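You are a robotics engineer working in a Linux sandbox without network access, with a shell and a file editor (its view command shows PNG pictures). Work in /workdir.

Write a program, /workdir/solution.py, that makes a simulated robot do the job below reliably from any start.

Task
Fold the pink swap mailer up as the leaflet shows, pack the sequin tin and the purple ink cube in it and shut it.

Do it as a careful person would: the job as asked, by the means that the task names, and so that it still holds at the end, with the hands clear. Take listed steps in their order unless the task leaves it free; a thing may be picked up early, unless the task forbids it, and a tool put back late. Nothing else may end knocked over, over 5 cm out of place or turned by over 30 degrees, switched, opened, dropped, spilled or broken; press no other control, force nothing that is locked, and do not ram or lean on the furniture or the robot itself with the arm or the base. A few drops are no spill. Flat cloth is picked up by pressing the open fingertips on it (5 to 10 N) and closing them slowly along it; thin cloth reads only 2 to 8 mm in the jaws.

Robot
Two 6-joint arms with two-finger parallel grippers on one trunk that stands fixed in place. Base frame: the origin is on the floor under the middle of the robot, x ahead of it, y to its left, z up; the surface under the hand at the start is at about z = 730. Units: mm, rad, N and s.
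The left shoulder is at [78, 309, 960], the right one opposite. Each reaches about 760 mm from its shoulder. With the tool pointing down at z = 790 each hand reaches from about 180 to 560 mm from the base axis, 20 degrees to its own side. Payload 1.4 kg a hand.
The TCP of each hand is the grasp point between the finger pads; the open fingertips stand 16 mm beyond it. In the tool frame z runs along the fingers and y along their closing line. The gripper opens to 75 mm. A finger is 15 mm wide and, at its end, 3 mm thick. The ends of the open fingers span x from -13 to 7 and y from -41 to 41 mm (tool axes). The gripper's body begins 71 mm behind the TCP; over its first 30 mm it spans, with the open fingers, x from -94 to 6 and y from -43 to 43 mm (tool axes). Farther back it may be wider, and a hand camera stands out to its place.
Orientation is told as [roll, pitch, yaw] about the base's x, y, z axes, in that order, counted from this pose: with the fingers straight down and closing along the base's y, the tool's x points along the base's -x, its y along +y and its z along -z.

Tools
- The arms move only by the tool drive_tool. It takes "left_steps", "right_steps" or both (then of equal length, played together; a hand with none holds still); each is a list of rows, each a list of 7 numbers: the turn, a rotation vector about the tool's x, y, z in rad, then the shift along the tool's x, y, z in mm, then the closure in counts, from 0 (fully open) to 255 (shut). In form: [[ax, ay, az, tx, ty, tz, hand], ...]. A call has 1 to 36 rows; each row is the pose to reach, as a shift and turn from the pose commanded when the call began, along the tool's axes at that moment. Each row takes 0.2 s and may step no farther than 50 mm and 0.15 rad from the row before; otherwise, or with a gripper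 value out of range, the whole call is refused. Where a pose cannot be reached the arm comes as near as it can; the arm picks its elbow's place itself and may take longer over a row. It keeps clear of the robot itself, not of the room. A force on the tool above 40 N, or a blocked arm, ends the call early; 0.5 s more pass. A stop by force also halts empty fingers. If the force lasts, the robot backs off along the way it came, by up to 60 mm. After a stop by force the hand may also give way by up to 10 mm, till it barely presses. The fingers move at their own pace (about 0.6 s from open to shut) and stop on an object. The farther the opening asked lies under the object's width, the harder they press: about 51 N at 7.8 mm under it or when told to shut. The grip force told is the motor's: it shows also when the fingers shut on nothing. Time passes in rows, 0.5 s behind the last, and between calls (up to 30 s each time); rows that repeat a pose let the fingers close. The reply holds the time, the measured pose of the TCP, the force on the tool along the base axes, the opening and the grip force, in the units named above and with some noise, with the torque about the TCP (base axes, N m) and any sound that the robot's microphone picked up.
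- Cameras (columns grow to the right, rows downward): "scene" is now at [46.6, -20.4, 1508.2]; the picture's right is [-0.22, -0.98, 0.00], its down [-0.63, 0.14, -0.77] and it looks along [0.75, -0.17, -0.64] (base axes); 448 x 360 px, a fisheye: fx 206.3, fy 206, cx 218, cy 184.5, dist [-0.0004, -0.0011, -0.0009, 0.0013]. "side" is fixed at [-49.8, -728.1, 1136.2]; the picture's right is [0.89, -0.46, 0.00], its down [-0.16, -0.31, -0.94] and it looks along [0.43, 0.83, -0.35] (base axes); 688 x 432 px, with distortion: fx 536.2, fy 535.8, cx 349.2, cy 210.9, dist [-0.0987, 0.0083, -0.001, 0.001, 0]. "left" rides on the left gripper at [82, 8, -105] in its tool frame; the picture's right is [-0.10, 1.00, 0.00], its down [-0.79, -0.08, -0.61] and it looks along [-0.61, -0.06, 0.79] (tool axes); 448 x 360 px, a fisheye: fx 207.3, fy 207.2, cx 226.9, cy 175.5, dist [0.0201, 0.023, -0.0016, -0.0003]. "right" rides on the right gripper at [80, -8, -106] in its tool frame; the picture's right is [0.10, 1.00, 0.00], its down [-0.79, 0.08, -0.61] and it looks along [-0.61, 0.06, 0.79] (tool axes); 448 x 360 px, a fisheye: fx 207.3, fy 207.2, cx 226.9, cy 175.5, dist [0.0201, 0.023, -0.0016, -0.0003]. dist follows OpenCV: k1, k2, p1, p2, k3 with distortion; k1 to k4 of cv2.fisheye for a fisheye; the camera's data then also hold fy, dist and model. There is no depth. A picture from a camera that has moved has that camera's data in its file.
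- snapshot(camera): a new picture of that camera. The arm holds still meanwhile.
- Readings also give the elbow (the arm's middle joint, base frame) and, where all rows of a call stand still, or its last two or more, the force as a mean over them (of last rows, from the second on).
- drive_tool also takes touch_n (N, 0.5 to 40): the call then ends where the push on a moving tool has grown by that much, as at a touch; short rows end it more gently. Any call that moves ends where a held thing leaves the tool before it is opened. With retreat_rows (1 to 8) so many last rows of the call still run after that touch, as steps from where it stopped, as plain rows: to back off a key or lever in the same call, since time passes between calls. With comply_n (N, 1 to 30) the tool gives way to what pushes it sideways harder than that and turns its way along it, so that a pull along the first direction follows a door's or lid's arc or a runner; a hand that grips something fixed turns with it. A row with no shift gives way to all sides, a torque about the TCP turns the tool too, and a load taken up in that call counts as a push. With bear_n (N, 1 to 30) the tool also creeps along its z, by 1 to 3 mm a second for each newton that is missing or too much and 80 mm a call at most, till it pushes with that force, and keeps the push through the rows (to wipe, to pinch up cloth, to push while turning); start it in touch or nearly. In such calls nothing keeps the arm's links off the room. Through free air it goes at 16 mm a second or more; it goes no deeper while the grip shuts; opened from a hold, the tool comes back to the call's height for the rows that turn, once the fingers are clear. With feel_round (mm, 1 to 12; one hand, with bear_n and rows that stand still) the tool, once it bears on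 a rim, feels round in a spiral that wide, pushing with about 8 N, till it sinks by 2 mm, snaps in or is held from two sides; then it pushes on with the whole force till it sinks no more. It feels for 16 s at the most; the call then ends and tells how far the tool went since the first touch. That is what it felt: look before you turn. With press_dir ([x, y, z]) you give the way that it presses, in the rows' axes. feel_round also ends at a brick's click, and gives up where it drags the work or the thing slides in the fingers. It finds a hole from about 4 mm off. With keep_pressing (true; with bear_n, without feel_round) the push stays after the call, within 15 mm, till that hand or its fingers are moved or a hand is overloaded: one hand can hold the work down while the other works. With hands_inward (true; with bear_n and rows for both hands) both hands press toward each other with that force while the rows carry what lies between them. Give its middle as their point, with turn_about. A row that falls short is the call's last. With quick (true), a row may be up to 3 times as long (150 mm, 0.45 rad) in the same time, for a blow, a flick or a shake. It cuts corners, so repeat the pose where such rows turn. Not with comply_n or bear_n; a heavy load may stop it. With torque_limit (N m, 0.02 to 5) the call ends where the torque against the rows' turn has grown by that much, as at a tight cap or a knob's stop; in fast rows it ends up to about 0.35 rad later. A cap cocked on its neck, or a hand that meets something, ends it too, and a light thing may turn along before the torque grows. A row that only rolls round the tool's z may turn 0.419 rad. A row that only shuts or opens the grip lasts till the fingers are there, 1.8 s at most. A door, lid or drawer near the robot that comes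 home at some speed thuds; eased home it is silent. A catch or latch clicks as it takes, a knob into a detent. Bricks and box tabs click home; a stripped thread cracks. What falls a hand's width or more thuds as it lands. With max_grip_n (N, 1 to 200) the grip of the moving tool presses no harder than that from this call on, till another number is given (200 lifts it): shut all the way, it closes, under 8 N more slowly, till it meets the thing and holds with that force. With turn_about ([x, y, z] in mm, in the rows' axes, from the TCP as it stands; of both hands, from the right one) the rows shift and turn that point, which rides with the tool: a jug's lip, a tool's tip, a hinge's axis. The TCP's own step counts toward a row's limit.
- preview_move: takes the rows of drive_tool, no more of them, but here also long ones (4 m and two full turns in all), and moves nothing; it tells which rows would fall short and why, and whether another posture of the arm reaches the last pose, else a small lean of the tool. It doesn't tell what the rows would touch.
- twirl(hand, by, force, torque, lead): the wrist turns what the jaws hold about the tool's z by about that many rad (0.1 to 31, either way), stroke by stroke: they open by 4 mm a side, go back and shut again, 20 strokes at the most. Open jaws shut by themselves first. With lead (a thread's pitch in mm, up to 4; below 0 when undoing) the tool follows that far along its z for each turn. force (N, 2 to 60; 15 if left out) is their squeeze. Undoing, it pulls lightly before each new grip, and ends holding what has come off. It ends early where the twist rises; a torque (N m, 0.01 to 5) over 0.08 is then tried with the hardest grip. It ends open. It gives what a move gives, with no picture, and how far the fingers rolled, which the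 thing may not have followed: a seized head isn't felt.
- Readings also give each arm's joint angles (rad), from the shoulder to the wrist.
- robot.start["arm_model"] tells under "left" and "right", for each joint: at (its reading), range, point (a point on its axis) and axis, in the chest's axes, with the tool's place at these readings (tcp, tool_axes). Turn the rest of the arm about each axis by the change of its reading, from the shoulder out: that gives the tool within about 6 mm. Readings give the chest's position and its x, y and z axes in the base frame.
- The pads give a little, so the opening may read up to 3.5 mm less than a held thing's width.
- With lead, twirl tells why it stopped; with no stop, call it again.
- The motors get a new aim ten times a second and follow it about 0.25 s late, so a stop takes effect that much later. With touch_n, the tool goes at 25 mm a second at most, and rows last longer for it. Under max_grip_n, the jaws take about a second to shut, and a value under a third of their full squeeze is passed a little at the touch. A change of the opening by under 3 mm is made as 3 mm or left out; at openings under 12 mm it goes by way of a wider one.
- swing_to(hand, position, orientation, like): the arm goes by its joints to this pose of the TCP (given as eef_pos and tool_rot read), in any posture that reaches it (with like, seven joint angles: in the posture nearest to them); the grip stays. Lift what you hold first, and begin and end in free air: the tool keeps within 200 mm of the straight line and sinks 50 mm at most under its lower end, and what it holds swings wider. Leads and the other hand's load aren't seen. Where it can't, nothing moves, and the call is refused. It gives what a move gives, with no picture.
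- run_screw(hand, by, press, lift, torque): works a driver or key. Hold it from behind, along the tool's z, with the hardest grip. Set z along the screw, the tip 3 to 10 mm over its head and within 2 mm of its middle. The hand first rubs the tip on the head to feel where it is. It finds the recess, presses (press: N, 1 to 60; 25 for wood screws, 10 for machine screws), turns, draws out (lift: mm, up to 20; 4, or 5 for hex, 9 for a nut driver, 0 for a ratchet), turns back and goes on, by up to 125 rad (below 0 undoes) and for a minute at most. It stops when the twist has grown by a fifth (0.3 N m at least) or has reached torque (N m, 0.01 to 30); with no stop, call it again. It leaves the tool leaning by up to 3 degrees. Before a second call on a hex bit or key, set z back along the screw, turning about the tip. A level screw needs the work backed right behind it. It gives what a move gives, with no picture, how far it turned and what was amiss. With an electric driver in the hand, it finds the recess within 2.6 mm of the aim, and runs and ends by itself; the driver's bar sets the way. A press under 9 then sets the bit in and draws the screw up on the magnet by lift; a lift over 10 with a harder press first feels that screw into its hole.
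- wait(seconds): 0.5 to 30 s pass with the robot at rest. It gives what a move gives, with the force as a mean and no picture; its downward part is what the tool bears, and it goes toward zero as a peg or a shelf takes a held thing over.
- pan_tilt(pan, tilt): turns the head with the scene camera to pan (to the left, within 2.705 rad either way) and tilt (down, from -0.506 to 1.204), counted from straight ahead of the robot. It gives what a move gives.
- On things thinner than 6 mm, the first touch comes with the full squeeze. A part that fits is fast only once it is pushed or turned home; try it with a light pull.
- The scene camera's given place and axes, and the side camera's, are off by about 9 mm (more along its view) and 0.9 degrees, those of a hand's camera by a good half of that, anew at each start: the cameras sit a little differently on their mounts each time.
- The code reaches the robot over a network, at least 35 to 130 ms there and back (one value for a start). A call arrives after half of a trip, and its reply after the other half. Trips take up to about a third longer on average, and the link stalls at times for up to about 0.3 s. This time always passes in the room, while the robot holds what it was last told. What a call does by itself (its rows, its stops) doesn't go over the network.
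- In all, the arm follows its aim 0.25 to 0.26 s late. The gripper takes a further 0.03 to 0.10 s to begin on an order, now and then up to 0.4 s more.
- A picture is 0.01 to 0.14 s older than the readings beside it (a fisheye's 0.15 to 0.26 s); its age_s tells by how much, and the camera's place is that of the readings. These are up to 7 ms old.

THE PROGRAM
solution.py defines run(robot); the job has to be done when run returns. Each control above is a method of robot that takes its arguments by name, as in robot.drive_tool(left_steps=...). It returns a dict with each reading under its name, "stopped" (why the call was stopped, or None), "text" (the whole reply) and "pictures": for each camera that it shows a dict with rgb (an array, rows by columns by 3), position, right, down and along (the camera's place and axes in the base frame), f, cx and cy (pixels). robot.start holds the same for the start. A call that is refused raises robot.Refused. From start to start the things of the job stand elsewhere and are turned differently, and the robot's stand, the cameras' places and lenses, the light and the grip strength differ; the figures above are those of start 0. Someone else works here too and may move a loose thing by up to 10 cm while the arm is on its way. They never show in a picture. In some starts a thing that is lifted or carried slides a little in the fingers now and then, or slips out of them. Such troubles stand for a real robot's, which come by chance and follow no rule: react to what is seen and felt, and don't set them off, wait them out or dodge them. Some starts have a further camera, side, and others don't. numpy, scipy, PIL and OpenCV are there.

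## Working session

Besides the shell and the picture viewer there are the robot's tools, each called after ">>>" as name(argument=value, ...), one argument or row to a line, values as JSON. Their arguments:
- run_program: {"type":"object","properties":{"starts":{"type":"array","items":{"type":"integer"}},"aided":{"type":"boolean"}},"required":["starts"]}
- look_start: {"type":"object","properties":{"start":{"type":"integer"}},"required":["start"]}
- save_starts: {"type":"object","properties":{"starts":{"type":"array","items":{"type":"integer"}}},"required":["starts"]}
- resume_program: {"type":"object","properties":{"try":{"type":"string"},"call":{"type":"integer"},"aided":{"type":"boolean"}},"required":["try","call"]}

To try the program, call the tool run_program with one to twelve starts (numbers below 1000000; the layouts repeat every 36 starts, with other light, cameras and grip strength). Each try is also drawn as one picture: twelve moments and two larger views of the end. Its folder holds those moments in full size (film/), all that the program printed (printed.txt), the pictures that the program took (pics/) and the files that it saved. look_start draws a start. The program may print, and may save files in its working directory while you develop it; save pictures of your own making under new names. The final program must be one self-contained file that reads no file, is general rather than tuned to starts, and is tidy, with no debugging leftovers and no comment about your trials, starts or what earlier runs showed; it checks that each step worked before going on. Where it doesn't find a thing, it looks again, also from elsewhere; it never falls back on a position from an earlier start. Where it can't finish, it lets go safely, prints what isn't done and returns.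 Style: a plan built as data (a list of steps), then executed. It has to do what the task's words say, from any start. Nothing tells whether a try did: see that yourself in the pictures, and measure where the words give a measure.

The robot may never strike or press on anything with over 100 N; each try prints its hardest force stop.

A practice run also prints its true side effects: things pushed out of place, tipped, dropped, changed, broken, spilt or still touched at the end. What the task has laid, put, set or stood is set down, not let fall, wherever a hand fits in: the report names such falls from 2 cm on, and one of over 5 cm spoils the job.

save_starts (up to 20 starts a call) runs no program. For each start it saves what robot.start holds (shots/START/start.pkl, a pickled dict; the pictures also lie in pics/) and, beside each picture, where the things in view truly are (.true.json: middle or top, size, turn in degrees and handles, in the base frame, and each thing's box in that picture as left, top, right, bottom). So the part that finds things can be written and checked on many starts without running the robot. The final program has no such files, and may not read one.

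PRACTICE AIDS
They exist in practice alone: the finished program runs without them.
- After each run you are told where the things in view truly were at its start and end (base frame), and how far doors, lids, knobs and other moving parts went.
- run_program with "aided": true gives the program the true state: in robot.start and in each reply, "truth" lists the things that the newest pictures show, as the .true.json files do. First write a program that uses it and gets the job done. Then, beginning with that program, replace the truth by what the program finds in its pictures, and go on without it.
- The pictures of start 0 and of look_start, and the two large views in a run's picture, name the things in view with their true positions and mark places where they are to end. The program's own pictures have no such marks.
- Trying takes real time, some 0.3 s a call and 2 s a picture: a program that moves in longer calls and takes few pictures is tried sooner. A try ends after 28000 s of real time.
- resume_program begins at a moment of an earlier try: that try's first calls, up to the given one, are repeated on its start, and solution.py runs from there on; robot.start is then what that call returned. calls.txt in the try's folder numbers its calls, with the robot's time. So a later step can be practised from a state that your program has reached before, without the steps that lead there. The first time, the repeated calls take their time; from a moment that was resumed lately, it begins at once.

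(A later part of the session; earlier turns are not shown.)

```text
truly, at the start (base frame, mm): pink swap mailer middle [432.0, -82.0, 731.0], turned -164.0 degrees; sequin tin middle [594.0, -280.0, 739.0], turned 173.0 degrees; pink swap mailer inside top [433.0, -86.0, 732.0], turned -164.0 degrees; purple ink cube middle [531.0, 227.0, 739.0], turned 149.0 degrees; pink swap mailer right front ear middle [315.0, -39.0, 731.0], turned to -0.0 degrees (shut 90.0, open 0.0); pink swap mailer front wall middle [411.0, -10.0, 731.0], turned to 0.0 degrees (shut 90.0, open 0.0); pink swap mailer right outer wall middle [331.0, -111.0, 731.0], turned to -0.0 degrees (shut 90.0, open 0.0); pink swap mailer left front ear middle [508.0, 16.0, 731.0], turned to -0.0 degrees (shut 90.0, open 0.0); pink swap mailer right wall top middle [306.0, -118.0, 731.0], turned to -0.0 degrees (shut 90.0, open 0.0); pink swap mailer right inner wall middle [281.0, -125.0, 731.0], turned to -0.0 degrees (shut 90.0, open 0.0); pink swap mailer left outer wall middle [533.0, -53.0, 731.0], turned to -0.0 degrees (shut 90.0, open 0.0); pink swap mailer right back ear middle [356.0, -180.0, 731.0], turned to 0.0 degrees (shut 90.0, open 0.0); pink swap mailer back wall middle [453.0, -154.0, 731.0], turned to -0.0 degrees (shut 90.0, open 0.0); pink swap mailer left wall top middle [558.0, -46.0, 731.0], turned to -0.0 degrees (shut 90.0, open 0.0); pink swap mailer left inner wall middle [583.0, -39.0, 731.0], turned to -0.0 degrees (shut 90.0, open 0.0); pink swap mailer left back ear middle [549.0, -125.0, 731.0], turned to 0.0 degrees (shut 90.0, open 0.0)
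truly, at the end (base frame, mm): pink swap mailer middle [446.0, 2.0, 731.0], turned -101.0 degrees; sequin tin middle [430.0, -22.0, 741.0], turned 160.0 degrees; pink swap mailer inside top [450.0, 1.0, 732.0], turned -101.0 degrees; purple ink cube middle [445.0, 26.0, 741.0], turned 169.0 degrees; teal pennant middle [382.0, 435.0, 738.0], turned -90.0 degrees; purple pennant middle [452.0, 410.0, 738.0], turned -90.0 degrees; pink pennant middle [382.0, 535.0, 738.0], turned -90.0 degrees; yellow pennant middle [452.0, 485.0, 738.0], turned -90.0 degrees; beige release board middle [487.0, 482.0, 732.0], turned -90.0 degrees; letter r sticker middle [522.0, 435.0, 738.0], turned -90.0 degrees; letter c sticker middle [522.0, 535.0, 738.0], turned -90.0 degrees; letter t sticker middle [592.0, 410.0, 738.0], turned -90.0 degrees; letter u sticker middle [592.0, 485.0, 738.0], turned -90.0 degrees; pink swap mailer left front ear middle [432.0, 85.0, 754.0], turned to 89.4 degrees (shut 90.0, open 0.0); pink swap mailer right wall top middle [431.0, -75.0, 779.0], turned to 88.1 degrees (shut 90.0, open 0.0); pink swap mailer left wall top middle [461.0, 79.0, 779.0], turned to 88.3 degrees (shut 90.0, open 0.0)
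truly, parts that move: pink swap mailer right front ear turns from 90 (shut) to 0 (open) degrees: -0 at the start, -0 to 154.3 on the way, 89.4 at the end; pink swap mailer front wall turns from 90 (shut) to 0 (open) degrees: 0 at the start, 0 to 90.7 on the way, 89.1 at the end; pink swap mailer right outer wall turns from 90 (shut) to 0 (open) degrees: -0 at the start, -0 to 90.5 on the way, 89.4 at the end; pink swap mailer left front ear turns from 90 (shut) to 0 (open) degrees: -0 at the start, -0 to 152.9 on the way, 89.4 at the end; pink swap mailer right wall top turns from 90 (shut) to 0 (open) degrees: -0 at the start, -0 to 103.2 on the way, 88.1 at the end; pink swap mailer right inner wall turns from 90 (shut) to 0 (open) degrees: -0 at the start, -0 to 108.2 on the way, 91 at the end; pink swap mailer left outer wall turns from 90 (shut) to 0 (open) degrees: -0 at the start, -0.1 to 90.5 on the way, 89.4 at the end; pink swap mailer right back ear turns from 90 (shut) to 0 (open) degrees: 0 at the start, -31.2 to 147 on the way, 89.4 at the end
The mailer is folded, packed and shut.

start 5190: the program ran to its end; ended at 932 s after 506 calls; force stops 0; side effects: none; picture: runs/109_start5190/film.png
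truly, at the start (base frame, mm): pink swap mailer middle [353.0, 10.0, 731.0], turned -96.0 degrees; sequin tin middle [315.0, -257.0, 739.0], turned -69.0 degrees; pink swap mailer inside top [356.0, 9.0, 732.0], turned -96.0 degrees; purple ink cube middle [566.0, 202.0, 739.0], turned -54.0 degrees; pink swap mailer right inner wall middle [337.0, -146.0, 731.0], turned to -0.0 degrees (shut 90.0, open 0.0); pink swap mailer right wall top middle [340.0, -121.0, 731.0], turned to -0.0 degrees (shut 90.0, open 0.0); pink swap mailer right outer wall middle [342.0, -95.0, 731.0], turned to -0.0 degrees (shut 90.0, open 0.0); pink swap mailer right back ear middle [416.0, -97.0, 731.0], turned to 0.0 degrees (shut 90.0, open 0.0); pink swap mailer right front ear middle [270.0, -83.0, 731.0], turned to -0.0 degrees (shut 90.0, open 0.0); pink swap mailer right lid wing middle [494.0, -95.0, 731.0], turned to 0.0 degrees (shut 90.0, open 0.0); teal pennant middle [332.0, 535.0, 738.0], turned -90.0 degrees; pink swap mailer back wall middle [427.0, 2.0, 731.0], turned to -0.0 degrees (shut 90.0, open 0.0); purple pennant middle [402.0, 510.0, 738.0], turned -90.0 degrees; pink swap mailer front wall middle [278.0, 17.0, 731.0], turned to 0.0 degrees (shut 90.0, open 0.0); pink swap mailer lid middle [501.0, -5.0, 731.0], turned to -0.0 degrees (shut 90.0, open 0.0); yellow pennant middle [402.0, 585.0, 738.0], turned -90.0 degrees
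truly, at the end (base frame, mm): pink swap mailer middle [421.0, 14.0, 731.0], turned -90.0 degrees; sequin tin middle [410.0, -14.0, 741.0], turned -72.0 degrees; pink swap mailer inside top [425.0, 14.0, 732.0], turned -90.0 degrees; purple ink cube middle [426.0, 38.0, 741.0], turned 1.0 degrees; teal pennant middle [332.0, 535.0, 738.0], turned -90.0 degrees; purple pennant middle [402.0, 510.0, 738.0], turned -90.0 degrees; yellow pennant middle [402.0, 585.0, 738.0], turned -90.0 degrees; letter r sticker middle [472.0, 535.0, 738.0], turned -90.0 degrees; beige release board middle [437.0, 582.0, 732.0], turned -90.0 degrees; pink pennant middle [332.0, 635.0, 738.0], turned -90.0 degrees; letter t sticker middle [542.0, 510.0, 738.0], turned -90.0 degrees; letter c sticker middle [472.0, 635.0, 738.0], turned -90.0 degrees; letter u sticker middle [542.0, 585.0, 738.0], turned -90.0 degrees; pink swap mailer left wall top middle [422.0, 93.0, 779.0], turned to 88.8 degrees (shut 90.0, open 0.0); pink swap mailer left front ear middle [392.0, 93.0, 754.0], turned to 89.4 degrees (shut 90.0, open 0.0); pink swap mailer left outer wall middle [422.0, 95.0, 755.0], turned to 89.4 degrees (shut 90.0, open 0.0)
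truly, parts that move: pink swap mailer right inner wall turns from 90 (shut) to 0 (open) degrees: -0 at the start, -0 to 95.5 on the way, 90.2 at the end; pink swap mailer right wall top turns from 90 (shut) to 0 (open) degrees: -0 at the start, -0 to 103.3 on the way, 88.9 at the end; pink swap mailer right outer wall turns from 90 (shut) to 0 (open) degrees: -0 at the start, -0 to 90.5 on the way, 89.4 at the end; pink swap mailer right back ear turns from 90 (shut) to 0 (open) degrees: 0 at the start, -58.5 to 147.6 on the way, 89.4 at the end; pink swap mailer right front ear turns from 90 (shut) to 0 (open) degrees: -0 at the start, -0.2 to 155.2 on the way, 89.4 at the end; pink swap mailer right lid wing turns from 90 (shut) to 0 (open) degrees: 0 at the start, 0 to 165 on the way, 96.4 at the end; pink swap mailer back wall turns from 90 (shut) to 0 (open) degrees: -0 at the start, -0.1 to 157.2 on the way, 91.4 at the end; pink swap mailer front wall turns from 90 (shut) to 0 (open) degrees: 0 at the start, 0 to 91 on the way, 89.1 at the end
The mailer is folded, packed and shut.

start 5228: the program ran to its end; ended at 971 s after 508 calls; force stops 0; side effects: none; picture: runs/109_start5228/film.png
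truly, at the start (base frame, mm): pink swap mailer middle [347.0, 42.0, 731.0], turned -96.0 degrees; sequin tin middle [397.0, -184.0, 739.0], turned -117.0 degrees; pink swap mailer inside top [351.0, 42.0, 732.0], turned -96.0 degrees; purple ink cube middle [545.0, 195.0, 739.0], turned 31.0 degrees; pink swap mailer right inner wall middle [331.0, -114.0, 731.0], turned to -0.0 degrees (shut 90.0, open 0.0); pink swap mailer right wall top middle [334.0, -88.0, 731.0], turned to -0.0 degrees (shut 90.0, open 0.0); pink swap mailer right outer wall middle [336.0, -62.0, 731.0], turned to -0.0 degrees (shut 90.0, open 0.0); pink swap mailer right back ear middle [410.0, -65.0, 731.0], turned to 0.0 degrees (shut 90.0, open 0.0); pink swap mailer right front ear middle [264.0, -50.0, 731.0], turned to -0.0 degrees (shut 90.0, open 0.0); pink swap mailer right lid wing middle [488.0, -63.0, 731.0], turned to 0.0 degrees (shut 90.0, open 0.0); pink swap mailer back wall middle [422.0, 35.0, 731.0], turned to -0.0 degrees (shut 90.0, open 0.0); pink swap mailer front wall middle [273.0, 50.0, 731.0], turned to 0.0 degrees (shut 90.0, open 0.0); pink swap mailer lid middle [495.0, 27.0, 731.0], turned to -0.0 degrees (shut 90.0, open 0.0); teal pennant middle [332.0, 685.0, 738.0], turned -90.0 degrees; purple pennant middle [402.0, 660.0, 738.0], turned -90.0 degrees; pink swap mailer tuck flap middle [565.0, 20.0, 731.0], turned to -0.0 degrees (shut 90.0, open 0.0)
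truly, at the end (base frame, mm): pink swap mailer middle [422.0, 5.0, 731.0], turned -91.0 degrees; sequin tin middle [408.0, -20.0, 741.0], turned -129.0 degrees; pink swap mailer inside top [426.0, 5.0, 732.0], turned -91.0 degrees; purple ink cube middle [432.0, 28.0, 741.0], turned -1.0 degrees; purple pennant middle [402.0, 660.0, 738.0], turned -90.0 degrees; teal pennant middle [332.0, 685.0, 738.0], turned -90.0 degrees; pink swap mailer left wall top middle [424.0, 83.0, 779.0], turned to 89.2 degrees (shut 90.0, open 0.0); pink swap mailer left front ear middle [394.0, 84.0, 754.0], turned to 89.4 degrees (shut 90.0, open 0.0); letter r sticker middle [472.0, 685.0, 738.0], turned -90.0 degrees; pink swap mailer left outer wall middle [424.0, 86.0, 755.0], turned to 89.4 degrees (shut 90.0, open 0.0); pink swap mailer right wall top middle [421.0, -74.0, 779.0], turned to 89.3 degrees (shut 90.0, open 0.0); pink swap mailer right front ear middle [391.0, -73.0, 754.0], turned to 89.4 degrees (shut 90.0, open 0.0); pink swap mailer left inner wall middle [424.0, 81.0, 756.0], turned to 90.0 degrees (shut 90.0, open 0.0); pink swap mailer left lid wing middle [422.0, 76.0, 759.0], turned to 95.5 degrees (shut 90.0, open 0.0); pink swap mailer right outer wall middle [420.0, -76.0, 755.0], turned to 89.4 degrees (shut 90.0, open 0.0); pink swap mailer right inner wall middle [421.0, -71.0, 756.0], turned to 89.9 degrees (shut 90.0, open 0.0)
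truly, parts that move: pink swap mailer right inner wall turns from 90 (shut) to 0 (open) degrees: -0 at the start, -0 to 108 on the way, 89.9 at the end; pink swap mailer right wall top turns from 90 (shut) to 0 (open) degrees: -0 at the start, -0 to 103.3 on the way, 89.3 at the end; pink swap mailer right outer wall turns from 90 (shut) to 0 (open) degrees: -0 at the start, -0 to 90.5 on the way, 89.4 at the end; pink swap mailer right back ear turns from 90 (shut) to 0 (open) degrees: 0 at the start, -56.5 to 147.2 on the way, 89.4 at the end; pink swap mailer right front ear turns from 90 (shut) to 0 (open) degrees: -0 at the start, -0.2 to 156.2 on the way, 89.4 at the end; pink swap mailer right lid wing turns from 90 (shut) to 0 (open) degrees: 0 at the start, 0 to 167.5 on the way, 98.1 at the end; pink swap mailer back wall turns from 90 (shut) to 0 (open) degrees: -0 at the start, -0 to 158.9 on the way, 91.5 at the end; pink swap mailer front wall turns from 90 (shut) to 0 (open) degrees: 0 at the start, 0 to 90.7 on the way, 89 at the end
The mailer is folded, packed and shut.

start 5266: the program ran to its end; ended at 958 s after 514 calls; force stops 0; side effects: none; picture: runs/109_start5266/film.png
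truly, at the start (base frame, mm): pink swap mailer middle [479.0, 41.0, 731.0], turned -123.0 degrees; sequin tin middle [473.0, -222.0, 739.0], turned 29.0 degrees; pink swap mailer inside top [483.0, 39.0, 732.0], turned -123.0 degrees; purple ink cube middle [463.0, 285.0, 739.0], turned 143.0 degrees; pink swap mailer right inner wall middle [394.0, -90.0, 731.0], turned to -0.0 degrees (shut 90.0, open 0.0); pink swap mailer right wall top middle [408.0, -69.0, 731.0], turned to -0.0 degrees (shut 90.0, open 0.0); pink swap mailer right front ear middle [363.0, -3.0, 731.0], turned to -0.0 degrees (shut 90.0, open 0.0); pink swap mailer right outer wall middle [422.0, -47.0, 731.0], turned to -0.0 degrees (shut 90.0, open 0.0); pink swap mailer right back ear middle [486.0, -83.0, 731.0], turned to 0.0 degrees (shut 90.0, open 0.0); pink swap mailer front wall middle [417.0, 82.0, 731.0], turned to 0.0 degrees (shut 90.0, open 0.0); teal pennant middle [382.0, 635.0, 738.0], turned -90.0 degrees; pink swap mailer back wall middle [542.0, 0.0, 731.0], turned to -0.0 degrees (shut 90.0, open 0.0); pink swap mailer right lid wing middle [556.0, -116.0, 731.0], turned to 0.0 degrees (shut 90.0, open 0.0); purple pennant middle [452.0, 610.0, 738.0], turned -90.0 degrees; pink swap mailer lid middle [604.0, -40.0, 731.0], turned to -0.0 degrees (shut 90.0, open 0.0); pink swap mailer left front ear middle [472.0, 165.0, 731.0], turned to -0.0 degrees (shut 90.0, open 0.0)
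truly, at the end (base frame, mm): pink swap mailer middle [427.0, 12.0, 731.0], turned -94.0 degrees; sequin tin middle [420.0, -14.0, 741.0], turned 24.0 degrees; pink swap mailer inside top [431.0, 12.0, 732.0], turned -94.0 degrees; purple ink cube middle [428.0, 35.0, 741.0], turned 176.0 degrees; teal pennant middle [382.0, 635.0, 738.0], turned -90.0 degrees; purple pennant middle [452.0, 610.0, 738.0], turned -90.0 degrees; pink swap mailer left wall top middle [433.0, 91.0, 779.0], turned to 88.6 degrees (shut 90.0, open 0.0); pink swap mailer left front ear middle [404.0, 93.0, 754.0], turned to 89.4 degrees (shut 90.0, open 0.0); letter r sticker middle [522.0, 635.0, 738.0], turned -90.0 degrees; yellow pennant middle [452.0, 685.0, 738.0], turned -90.0 degrees; pink swap mailer left outer wall middle [433.0, 93.0, 755.0], turned to 89.4 degrees (shut 90.0, open 0.0); pink swap mailer left inner wall middle [433.0, 88.0, 756.0], turned to 90.5 degrees (shut 90.0, open 0.0); pink swap mailer left lid wing middle [431.0, 82.0, 760.0], turned to 98.8 degrees (shut 90.0, open 0.0); pink swap mailer right wall top middle [422.0, -67.0, 779.0], turned to 88.4 degrees (shut 90.0, open 0.0); beige release board middle [487.0, 682.0, 732.0], turned -90.0 degrees; pink pennant middle [382.0, 735.0, 738.0], turned -90.0 degrees
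truly, parts that move: pink swap mailer right inner wall turns from 90 (shut) to 0 (open) degrees: -0 at the start, -0 to 107.6 on the way, 90.7 at the end; pink swap mailer right wall top turns from 90 (shut) to 0 (open) degrees: -0 at the start, -0 to 103.2 on the way, 88.4 at the end; pink swap mailer right front ear turns from 90 (shut) to 0 (open) degrees: -0 at the start, -0 to 157.5 on the way, 89.4 at the end; pink swap mailer right outer wall turns from 90 (shut) to 0 (open) degrees: -0 at the start, -0 to 90.5 on the way, 89.4 at the end; pink swap mailer right back ear turns from 90 (shut) to 0 (open) degrees: 0 at the start, -34.2 to 150.4 on the way, 89.4 at the end; pink swap mailer front wall turns from 90 (shut) to 0 (open) degrees: 0 at the start, 0 to 90.7 on the way, 89.1 at the end; pink swap mailer back wall turns from 90 (shut) to 0 (open) degrees: -0 at the start, -0 to 151.3 on the way, 91.4 at the end; pink swap mailer right lid wing turns from 90 (shut) to 0 (open) degrees: 0 at the start, 0 to 164.8 on the way, 96.3 at the end
The mailer is folded, packed and shut.

start 5305: the program ran to its end; ended at 970 s after 522 calls; force stops 0; side effects: none; picture: runs/109_start5305/film.png
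truly, at the start (base frame, mm): pink swap mailer middle [463.0, 81.0, 731.0], turned -170.0 degrees; sequin tin middle [418.0, -357.0, 739.0], turned -76.0 degrees; pink swap mailer inside top [464.0, 77.0, 732.0], turned -170.0 degrees; purple ink cube middle [461.0, 332.0, 739.0], turned -72.0 degrees; pink swap mailer right front ear middle [351.0, 135.0, 731.0], turned to -0.0 degrees (shut 90.0, open 0.0); pink swap mailer front wall middle [450.0, 154.0, 731.0], turned to 0.0 degrees (shut 90.0, open 0.0); pink swap mailer right outer wall middle [360.0, 62.0, 731.0], turned to -0.0 degrees (shut 90.0, open 0.0); pink swap mailer right wall top middle [334.0, 57.0, 731.0], turned to -0.0 degrees (shut 90.0, open 0.0); pink swap mailer right inner wall middle [309.0, 53.0, 731.0], turned to -0.0 degrees (shut 90.0, open 0.0); pink swap mailer right back ear middle [378.0, -9.0, 731.0], turned to 0.0 degrees (shut 90.0, open 0.0); pink swap mailer left front ear middle [549.0, 171.0, 731.0], turned to -0.0 degrees (shut 90.0, open 0.0); pink swap mailer back wall middle [477.0, 7.0, 731.0], turned to -0.0 degrees (shut 90.0, open 0.0); pink swap mailer left outer wall middle [566.0, 100.0, 731.0], turned to -0.0 degrees (shut 90.0, open 0.0); pink swap mailer left wall top middle [592.0, 104.0, 731.0], turned to -0.0 degrees (shut 90.0, open 0.0); pink swap mailer right lid wing middle [402.0, -84.0, 731.0], turned to 0.0 degrees (shut 90.0, open 0.0); pink swap mailer left back ear middle [575.0, 27.0, 731.0], turned to 0.0 degrees (shut 90.0, open 0.0)
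truly, at the end (base frame, mm): pink swap mailer middle [426.0, 4.0, 731.0], turned -93.0 degrees; sequin tin middle [419.0, -21.0, 741.0], turned -65.0 degrees; pink swap mailer inside top [430.0, 4.0, 732.0], turned -93.0 degrees; purple ink cube middle [423.0, 28.0, 741.0], turned -93.0 degrees; teal pennant middle [332.0, 485.0, 738.0], turned -90.0 degrees; purple pennant middle [402.0, 460.0, 738.0], turned -90.0 degrees; yellow pennant middle [402.0, 535.0, 738.0], turned -90.0 degrees; pink pennant middle [332.0, 585.0, 738.0], turned -90.0 degrees; letter r sticker middle [472.0, 485.0, 738.0], turned -90.0 degrees; beige release board middle [437.0, 532.0, 732.0], turned -90.0 degrees; letter t sticker middle [542.0, 460.0, 738.0], turned -90.0 degrees; letter c sticker middle [472.0, 585.0, 738.0], turned -90.0 degrees; letter u sticker middle [542.0, 535.0, 738.0], turned -90.0 degrees; pink swap mailer left wall top middle [429.0, 83.0, 779.0], turned to 89.2 degrees (shut 90.0, open 0.0); pink swap mailer left front ear middle [400.0, 84.0, 754.0], turned to 89.4 degrees (shut 90.0, open 0.0); pink swap mailer left outer wall middle [429.0, 85.0, 755.0], turned to 89.4 degrees (shut 90.0, open 0.0)
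truly, parts that move: pink swap mailer right front ear turns from 90 (shut) to 0 (open) degrees: -0 at the start, -0 to 156.4 on the way, 89.4 at the end; pink swap mailer front wall turns from 90 (shut) to 0 (open) degrees: 0 at the start, 0 to 90.6 on the way, 89 at the end; pink swap mailer right outer wall turns from 90 (shut) to 0 (open) degrees: -0 at the start, -0 to 90.5 on the way, 89.4 at the end; pink swap mailer right wall top turns from 90 (shut) to 0 (open) degrees: -0 at the start, -0 to 103.3 on the way, 88.6 at the end; pink swap mailer right inner wall turns from 90 (shut) to 0 (open) degrees: -0 at the start, -0 to 104 on the way, 90.6 at the end; pink swap mailer right back ear turns from 90 (shut) to 0 (open) degrees: 0 at the start, -60.2 to 146.4 on the way, 89.4 at the end; pink swap mailer left front ear turns from 90 (shut) to 0 (open) degrees: -0 at the start, -0 to 154.7 on the way, 89.4 at the end; pink swap mailer back wall turns from 90 (shut) to 0 (open) degrees: -0 at the start, -0.1 to 157.8 on the way, 91.5 at the end
The mailer is folded, packed and shut.

start 5343: the program ran to its end; ended at 955 s after 507 calls; force stops 0; side effects: none; picture: runs/109_start5343/film.png
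truly, at the start (base frame, mm): pink swap mailer middle [472.0, -73.0, 731.0], turned -46.0 degrees; sequin tin middle [572.0, -296.0, 739.0], turned -13.0 degrees; pink swap mailer inside top [474.0, -71.0, 732.0], turned -46.0 degrees; purple ink cube middle [463.0, 195.0, 739.0], turned 49.0 degrees; pink pennant middle [332.0, 535.0, 738.0], turned -90.0 degrees; yellow pennant middle [402.0, 485.0, 738.0], turned -90.0 degrees; teal pennant middle [332.0, 435.0, 738.0], turned -90.0 degrees; purple pennant middle [402.0, 410.0, 738.0], turned -90.0 degrees; beige release board middle [437.0, 482.0, 732.0], turned -90.0 degrees; letter c sticker middle [472.0, 535.0, 738.0], turned -90.0 degrees; letter r sticker middle [472.0, 435.0, 738.0], turned -90.0 degrees; letter u sticker middle [542.0, 485.0, 738.0], turned -90.0 degrees; letter t sticker middle [542.0, 410.0, 738.0], turned -90.0 degrees; layout page middle [432.0, 750.0, 731.0], turned -90.0 degrees
truly, at the end (base frame, mm): pink swap mailer middle [423.0, 5.0, 731.0], turned -96.0 degrees; sequin tin middle [414.0, -21.0, 741.0], turned -21.0 degrees; pink swap mailer inside top [427.0, 5.0, 732.0], turned -96.0 degrees; purple ink cube middle [422.0, 29.0, 741.0], turned 84.0 degrees; teal pennant middle [332.0, 435.0, 738.0], turned -90.0 degrees; purple pennant middle [402.0, 410.0, 738.0], turned -90.0 degrees; yellow pennant middle [402.0, 485.0, 738.0], turned -90.0 degrees; pink pennant middle [332.0, 535.0, 738.0], turned -90.0 degrees; beige release board middle [437.0, 482.0, 732.0], turned -90.0 degrees; letter r sticker middle [472.0, 435.0, 738.0], turned -90.0 degrees; letter c sticker middle [472.0, 535.0, 738.0], turned -90.0 degrees; letter t sticker middle [542.0, 410.0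, 738.0], turned -90.0 degrees; letter u sticker middle [542.0, 485.0, 738.0], turned -90.0 degrees; pink swap mailer left wall top middle [431.0, 84.0, 779.0], turned to 88.4 degrees (shut 90.0, open 0.0); pink swap mailer left front ear middle [402.0, 87.0, 754.0], turned to 89.4 degrees (shut 90.0, open 0.0); pink swap mailer right wall top middle [414.0, -73.0, 779.0], turned to 88.2 degrees (shut 90.0, open 0.0)
truly, parts that move: pink swap mailer right front ear turns from 90 (shut) to 0 (open) degrees: -0 at the start, -0.2 to 156.9 on the way, 89.4 at the end; pink swap mailer front wall turns from 90 (shut) to 0 (open) degrees: 0 at the start, 0 to 91.3 on the way, 89 at the end; pink swap mailer left front ear turns from 90 (shut) to 0 (open) degrees: -0 at the start, -0 to 156.1 on the way, 89.4 at the end; pink swap mailer left outer wall turns from 90 (shut) to 0 (open) degrees: -0 at the start, -0 to 90.5 on the way, 89.4 at the end; pink swap mailer left wall top turns from 90 (shut) to 0 (open) degrees: -0 at the start, -0.7 to 102.9 on the way, 88.4 at the end; pink swap mailer left inner wall turns from 90 (shut) to 0 (open) degrees: -0 at the start, -0.6 to 107.4 on the way, 90.8 at the end; pink swap mailer left back ear turns from 90 (shut) to 0 (open) degrees: 0 at the start, -62 to 148.9 on the way, 89.4 at the end; pink swap mailer back wall turns from 90 (shut) to 0 (open) degrees: -0 at the start, -0.1 to 158 on the way, 91.5 at the end
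The mailer is folded, packed and shut.

start 5381: the program ran to its end; ended at 943 s after 514 calls; force stops 0; side effects: none; picture: runs/109_start5381/film.png
truly, at the start (base frame, mm): pink swap mailer middle [419.0, -7.0, 731.0], turned 128.0 degrees; sequin tin middle [319.0, -336.0, 739.0], turned -77.0 degrees; pink swap mailer inside top [416.0, -9.0, 732.0], turned 128.0 degrees; purple ink cube middle [452.0, 266.0, 739.0], turned -152.0 degrees; pink swap mailer right inner wall middle [322.0, 116.0, 731.0], turned to 0.0 degrees (shut 90.0, open 0.0); pink swap mailer right wall top middle [338.0, 96.0, 731.0], turned to -0.0 degrees (shut 90.0, open 0.0); pink swap mailer left lid wing middle [357.0, -171.0, 731.0], turned to 0.0 degrees (shut 90.0, open 0.0); pink swap mailer right outer wall middle [354.0, 75.0, 731.0], turned to -0.0 degrees (shut 90.0, open 0.0); pink swap mailer left back ear middle [424.0, -131.0, 731.0], turned to 0.0 degrees (shut 90.0, open 0.0); pink swap mailer lid middle [303.0, -99.0, 731.0], turned to -0.0 degrees (shut 90.0, open 0.0); pink swap mailer right back ear middle [299.0, 26.0, 731.0], turned to 0.0 degrees (shut 90.0, open 0.0); pink swap mailer back wall middle [360.0, -53.0, 731.0], turned to -0.0 degrees (shut 90.0, open 0.0); pink swap mailer right front ear middle [414.0, 117.0, 731.0], turned to -0.0 degrees (shut 90.0, open 0.0); pink swap mailer tuck flap middle [247.0, -143.0, 731.0], turned to -0.0 degrees (shut 90.0, open 0.0); pink swap mailer left outer wall middle [485.0, -89.0, 731.0], turned to -0.0 degrees (shut 90.0, open 0.0); pink swap mailer left wall top middle [501.0, -110.0, 731.0], turned to -0.0 degrees (shut 90.0, open 0.0)
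truly, at the end (base frame, mm): pink swap mailer middle [410.0, 4.0, 731.0], turned -93.0 degrees; sequin tin middle [404.0, -21.0, 741.0], turned -22.0 degrees; pink swap mailer inside top [414.0, 4.0, 732.0], turned -93.0 degrees; purple ink cube middle [406.0, 29.0, 741.0], turned 177.0 degrees; teal pennant middle [332.0, 485.0, 738.0], turned -90.0 degrees; purple pennant middle [402.0, 460.0, 738.0], turned -90.0 degrees; yellow pennant middle [402.0, 535.0, 738.0], turned -90.0 degrees; pink pennant middle [332.0, 585.0, 738.0], turned -90.0 degrees; letter r sticker middle [472.0, 485.0, 738.0], turned -90.0 degrees; beige release board middle [437.0, 532.0, 732.0], turned -90.0 degrees; letter c sticker middle [472.0, 585.0, 738.0], turned -90.0 degrees; letter t sticker middle [542.0, 460.0, 738.0], turned -90.0 degrees; letter u sticker middle [542.0, 535.0, 738.0], turned -90.0 degrees; pink swap mailer left wall top middle [415.0, 83.0, 779.0], turned to 88.3 degrees (shut 90.0, open 0.0); pink swap mailer left front ear middle [385.0, 84.0, 754.0], turned to 89.4 degrees (shut 90.0, open 0.0); pink swap mailer left outer wall middle [415.0, 85.0, 755.0], turned to 89.4 degrees (shut 90.0, open 0.0)
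truly, parts that move: pink swap mailer right inner wall turns from 90 (shut) to 0 (open) degrees: 0 at the start, 0 to 107.9 on the way, 90.7 at the end; pink swap mailer right wall top turns from 90 (shut) to 0 (open) degrees: -0 at the start, -0 to 103.3 on the way, 88.4 at the end; pink swap mailer left lid wing turns from 90 (shut) to 0 (open) degrees: 0 at the start, 0 to 161.9 on the way, 94.7 at the end; pink swap mailer right outer wall turns from 90 (shut) to 0 (open) degrees: -0 at the start, -0 to 90.5 on the way, 89.4 at the end; pink swap mailer left back ear turns from 90 (shut) to 0 (open) degrees: 0 at the start, -64.6 to 147.2 on the way, 89.4 at the end; pink swap mailer lid turns from 90 (shut) to 0 (open) degrees: -0 at the start, -37.1 to 90.9 on the way, 90.9 at the end; pink swap mailer right back ear turns from 90 (shut) to 0 (open) degrees: 0 at the start, -57.3 to 148.9 on the way, 89.4 at the end; pink swap mailer back wall turns from 90 (shut) to 0 (open) degrees: -0 at the start, -0.1 to 158.7 on the way, 91.5 at the end
The mailer is folded, packed and shut.

start 5419: the program ran to its end; ended at 978 s after 520 calls; force stops 0; side effects: none; picture: runs/109_start5419/film.png
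truly, at the start (base frame, mm): pink swap mailer middle [464.0, 28.0, 731.0], turned -105.0 degrees; sequin tin middle [441.0, -297.0, 739.0], turned 81.0 degrees; pink swap mailer inside top [468.0, 27.0, 732.0], turned -105.0 degrees; purple ink cube middle [373.0, 219.0, 739.0], turned -129.0 degrees; pink swap mailer right front ear middle [367.0, -50.0, 731.0], turned to -0.0 degrees (shut 90.0, open 0.0); pink swap mailer right inner wall middle [424.0, -123.0, 731.0], turned to -0.0 degrees (shut 90.0, open 0.0); pink swap mailer right wall top middle [431.0, -99.0, 731.0], turned to -0.0 degrees (shut 90.0, open 0.0); pink swap mailer right outer wall middle [437.0, -73.0, 731.0], turned to -0.0 degrees (shut 90.0, open 0.0); pink swap mailer front wall middle [392.0, 47.0, 731.0], turned to 0.0 degrees (shut 90.0, open 0.0); pink swap mailer left front ear middle [418.0, 144.0, 731.0], turned to -0.0 degrees (shut 90.0, open 0.0); pink swap mailer right back ear middle [509.0, -87.0, 731.0], turned to 0.0 degrees (shut 90.0, open 0.0); pink swap mailer left outer wall middle [490.0, 130.0, 731.0], turned to -0.0 degrees (shut 90.0, open 0.0); pink swap mailer left wall top middle [497.0, 156.0, 731.0], turned to -0.0 degrees (shut 90.0, open 0.0); pink swap mailer left inner wall middle [503.0, 180.0, 731.0], turned to -0.0 degrees (shut 90.0, open 0.0); pink swap mailer back wall middle [536.0, 10.0, 731.0], turned to -0.0 degrees (shut 90.0, open 0.0); pink swap mailer right lid wing middle [587.0, -97.0, 731.0], turned to 0.0 degrees (shut 90.0, open 0.0)
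truly, at the end (base frame, mm): pink swap mailer middle [416.0, 7.0, 731.0], turned -92.0 degrees; sequin tin middle [405.0, -20.0, 741.0], turned 89.0 degrees; pink swap mailer inside top [420.0, 6.0, 732.0], turned -92.0 degrees; purple ink cube middle [405.0, 31.0, 741.0], turned -90.0 degrees; teal pennant middle [382.0, 535.0, 738.0], turned -90.0 degrees; purple pennant middle [452.0, 510.0, 738.0], turned -90.0 degrees; yellow pennant middle [452.0, 585.0, 738.0], turned -90.0 degrees; pink pennant middle [382.0, 635.0, 738.0], turned -90.0 degrees; letter r sticker middle [522.0, 535.0, 738.0], turned -90.0 degrees; beige release board middle [487.0, 582.0, 732.0], turned -90.0 degrees; pink swap mailer left wall top middle [418.0, 85.0, 779.0], turned to 88.5 degrees (shut 90.0, open 0.0); pink swap mailer left front ear middle [389.0, 86.0, 754.0], turned to 89.4 degrees (shut 90.0, open 0.0); letter t sticker middle [592.0, 510.0, 738.0], turned -90.0 degrees; letter c sticker middle [522.0, 635.0, 738.0], turned -90.0 degrees; pink swap mailer right wall top middle [414.0, -72.0, 779.0], turned to 88.5 degrees (shut 90.0, open 0.0); pink swap mailer left outer wall middle [418.0, 88.0, 755.0], turned to 89.4 degrees (shut 90.0, open 0.0)
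truly, parts that move: pink swap mailer right front ear turns from 90 (shut) to 0 (open) degrees: -0 at the start, -0 to 157.3 on the way, 89.4 at the end; pink swap mailer right inner wall turns from 90 (shut) to 0 (open) degrees: -0 at the start, -0 to 108.1 on the way, 90.6 at the end; pink swap mailer right wall top turns from 90 (shut) to 0 (open) degrees: -0 at the start, -0 to 103.3 on the way, 88.5 at the end; pink swap mailer right outer wall turns from 90 (shut) to 0 (open) degrees: -0 at the start, -0 to 90.5 on the way, 89.4 at the end; pink swap mailer front wall turns from 90 (shut) to 0 (open) degrees: 0 at the start, 0 to 91.1 on the way, 89 at the end; pink swap mailer left front ear turns from 90 (shut) to 0 (open) degrees: -0 at the start, -0 to 154.8 on the way, 89.4 at the end; pink swap mailer right back ear turns from 90 (shut) to 0 (open) degrees: 0 at the start, -57.2 to 147.5 on the way, 89.4 at the end; pink swap mailer left outer wall turns from 90 (shut) to 0 (open) degrees: -0 at the start, -0.1 to 90.5 on the way, 89.4 at the end
The mailer is folded, packed and shut.

start 5457: the program ran to its end; ended at 1110 s after 580 calls; force stops 0; side effects: page r was pushed out of place; page c was pushed out of place; picture: runs/109_start5457/film.png
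truly, at the start (base frame, mm): pink swap mailer middle [360.0, -2.0, 731.0], turned -112.0 degrees; sequin tin middle [254.0, -206.0, 739.0], turned 147.0 degrees; pink swap mailer inside top [363.0, -3.0, 732.0], turned -112.0 degrees; purple ink cube middle [270.0, 240.0, 739.0], turned -63.0 degrees; pink swap mailer left front ear middle [329.0, 119.0, 731.0], turned to -0.0 degrees (shut 90.0, open 0.0); pink swap mailer left outer wall middle [399.0, 96.0, 731.0], turned to -0.0 degrees (shut 90.0, open 0.0); pink swap mailer left wall top middle [409.0, 120.0, 731.0], turned to -0.0 degrees (shut 90.0, open 0.0); pink swap mailer left inner wall middle [419.0, 144.0, 731.0], turned to -0.0 degrees (shut 90.0, open 0.0); pink swap mailer front wall middle [290.0, 26.0, 731.0], turned to 0.0 degrees (shut 90.0, open 0.0); pink swap mailer right front ear middle [254.0, -67.0, 731.0], turned to -0.0 degrees (shut 90.0, open 0.0); pink swap mailer right wall top middle [310.0, -123.0, 731.0], turned to -0.0 degrees (shut 90.0, open 0.0); pink swap mailer right inner wall middle [301.0, -147.0, 731.0], turned to -0.0 degrees (shut 90.0, open 0.0); pink swap mailer right outer wall middle [320.0, -99.0, 731.0], turned to -0.0 degrees (shut 90.0, open 0.0); pink swap mailer left back ear middle [465.0, 64.0, 731.0], turned to 0.0 degrees (shut 90.0, open 0.0); pink swap mailer right back ear middle [390.0, -122.0, 731.0], turned to 0.0 degrees (shut 90.0, open 0.0); pink swap mailer back wall middle [429.0, -30.0, 731.0], turned to -0.0 degrees (shut 90.0, open 0.0)
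truly, at the end (base frame, mm): pink swap mailer middle [425.0, 0.0, 731.0], turned -95.0 degrees; sequin tin middle [414.0, -23.0, 741.0], turned 65.0 degrees; pink swap mailer inside top [429.0, -1.0, 732.0], turned -95.0 degrees; purple ink cube middle [214.0, 304.0, 739.0], turned -63.0 degrees; purple pennant middle [353.0, 512.0, 738.0], turned -90.0 degrees; teal pennant middle [283.0, 536.0, 738.0], turned -90.0 degrees; yellow pennant middle [353.0, 587.0, 738.0], turned -90.0 degrees; beige release board middle [388.0, 584.0, 732.0], turned -90.0 degrees; letter t sticker middle [493.0, 512.0, 738.0], turned -90.0 degrees; pink pennant middle [283.0, 636.0, 738.0], turned -90.0 degrees; letter u sticker middle [493.0, 587.0, 738.0], turned -90.0 degrees; pink swap mailer left wall top middle [432.0, 78.0, 779.0], turned to 88.3 degrees (shut 90.0, open 0.0); pink swap mailer left front ear middle [402.0, 81.0, 754.0], turned to 89.4 degrees (shut 90.0, open 0.0); pink swap mailer left outer wall middle [432.0, 81.0, 755.0], turned to 89.4 degrees (shut 90.0, open 0.0); pink swap mailer right wall top middle [418.0, -79.0, 779.0], turned to 88.2 degrees (shut 90.0, open 0.0); pink swap mailer left inner wall middle [432.0, 75.0, 756.0], turned to 90.8 degrees (shut 90.0, open 0.0)
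truly, parts that move: pink swap mailer left front ear turns from 90 (shut) to 0 (open) degrees: -0 at the start, -0 to 154.4 on the way, 89.4 at the end; pink swap mailer left outer wall turns from 90 (shut) to 0 (open) degrees: -0 at the start, -0 to 90.3 on the way, 89.4 at the end; pink swap mailer left wall top turns from 90 (shut) to 0 (open) degrees: -0 at the start, -0.8 to 102.4 on the way, 88.3 at the end; pink swap mailer left inner wall turns from 90 (shut) to 0 (open) degrees: -0 at the start, -0.6 to 105.6 on the way, 90.8 at the end; pink swap mailer front wall turns from 90 (shut) to 0 (open) degrees: 0 at the start, 0 to 91.1 on the way, 89 at the end; pink swap mailer right front ear turns from 90 (shut) to 0 (open) degrees: -0 at the start, -0.2 to 153.8 on the way, 89.4 at the end; pink swap mailer right wall top turns from 90 (shut) to 0 (open) degrees: -0 at the start, -0 to 103.1 on the way, 88.2 at the end; pink swap mailer right inner wall turns from 90 (shut) to 0 (open) degrees: -0 at the start, -0 to 106.9 on the way, 90.9 at the end
pack the ink cube: it did not come out as it should
The mailer is folded, packed and shut.
```

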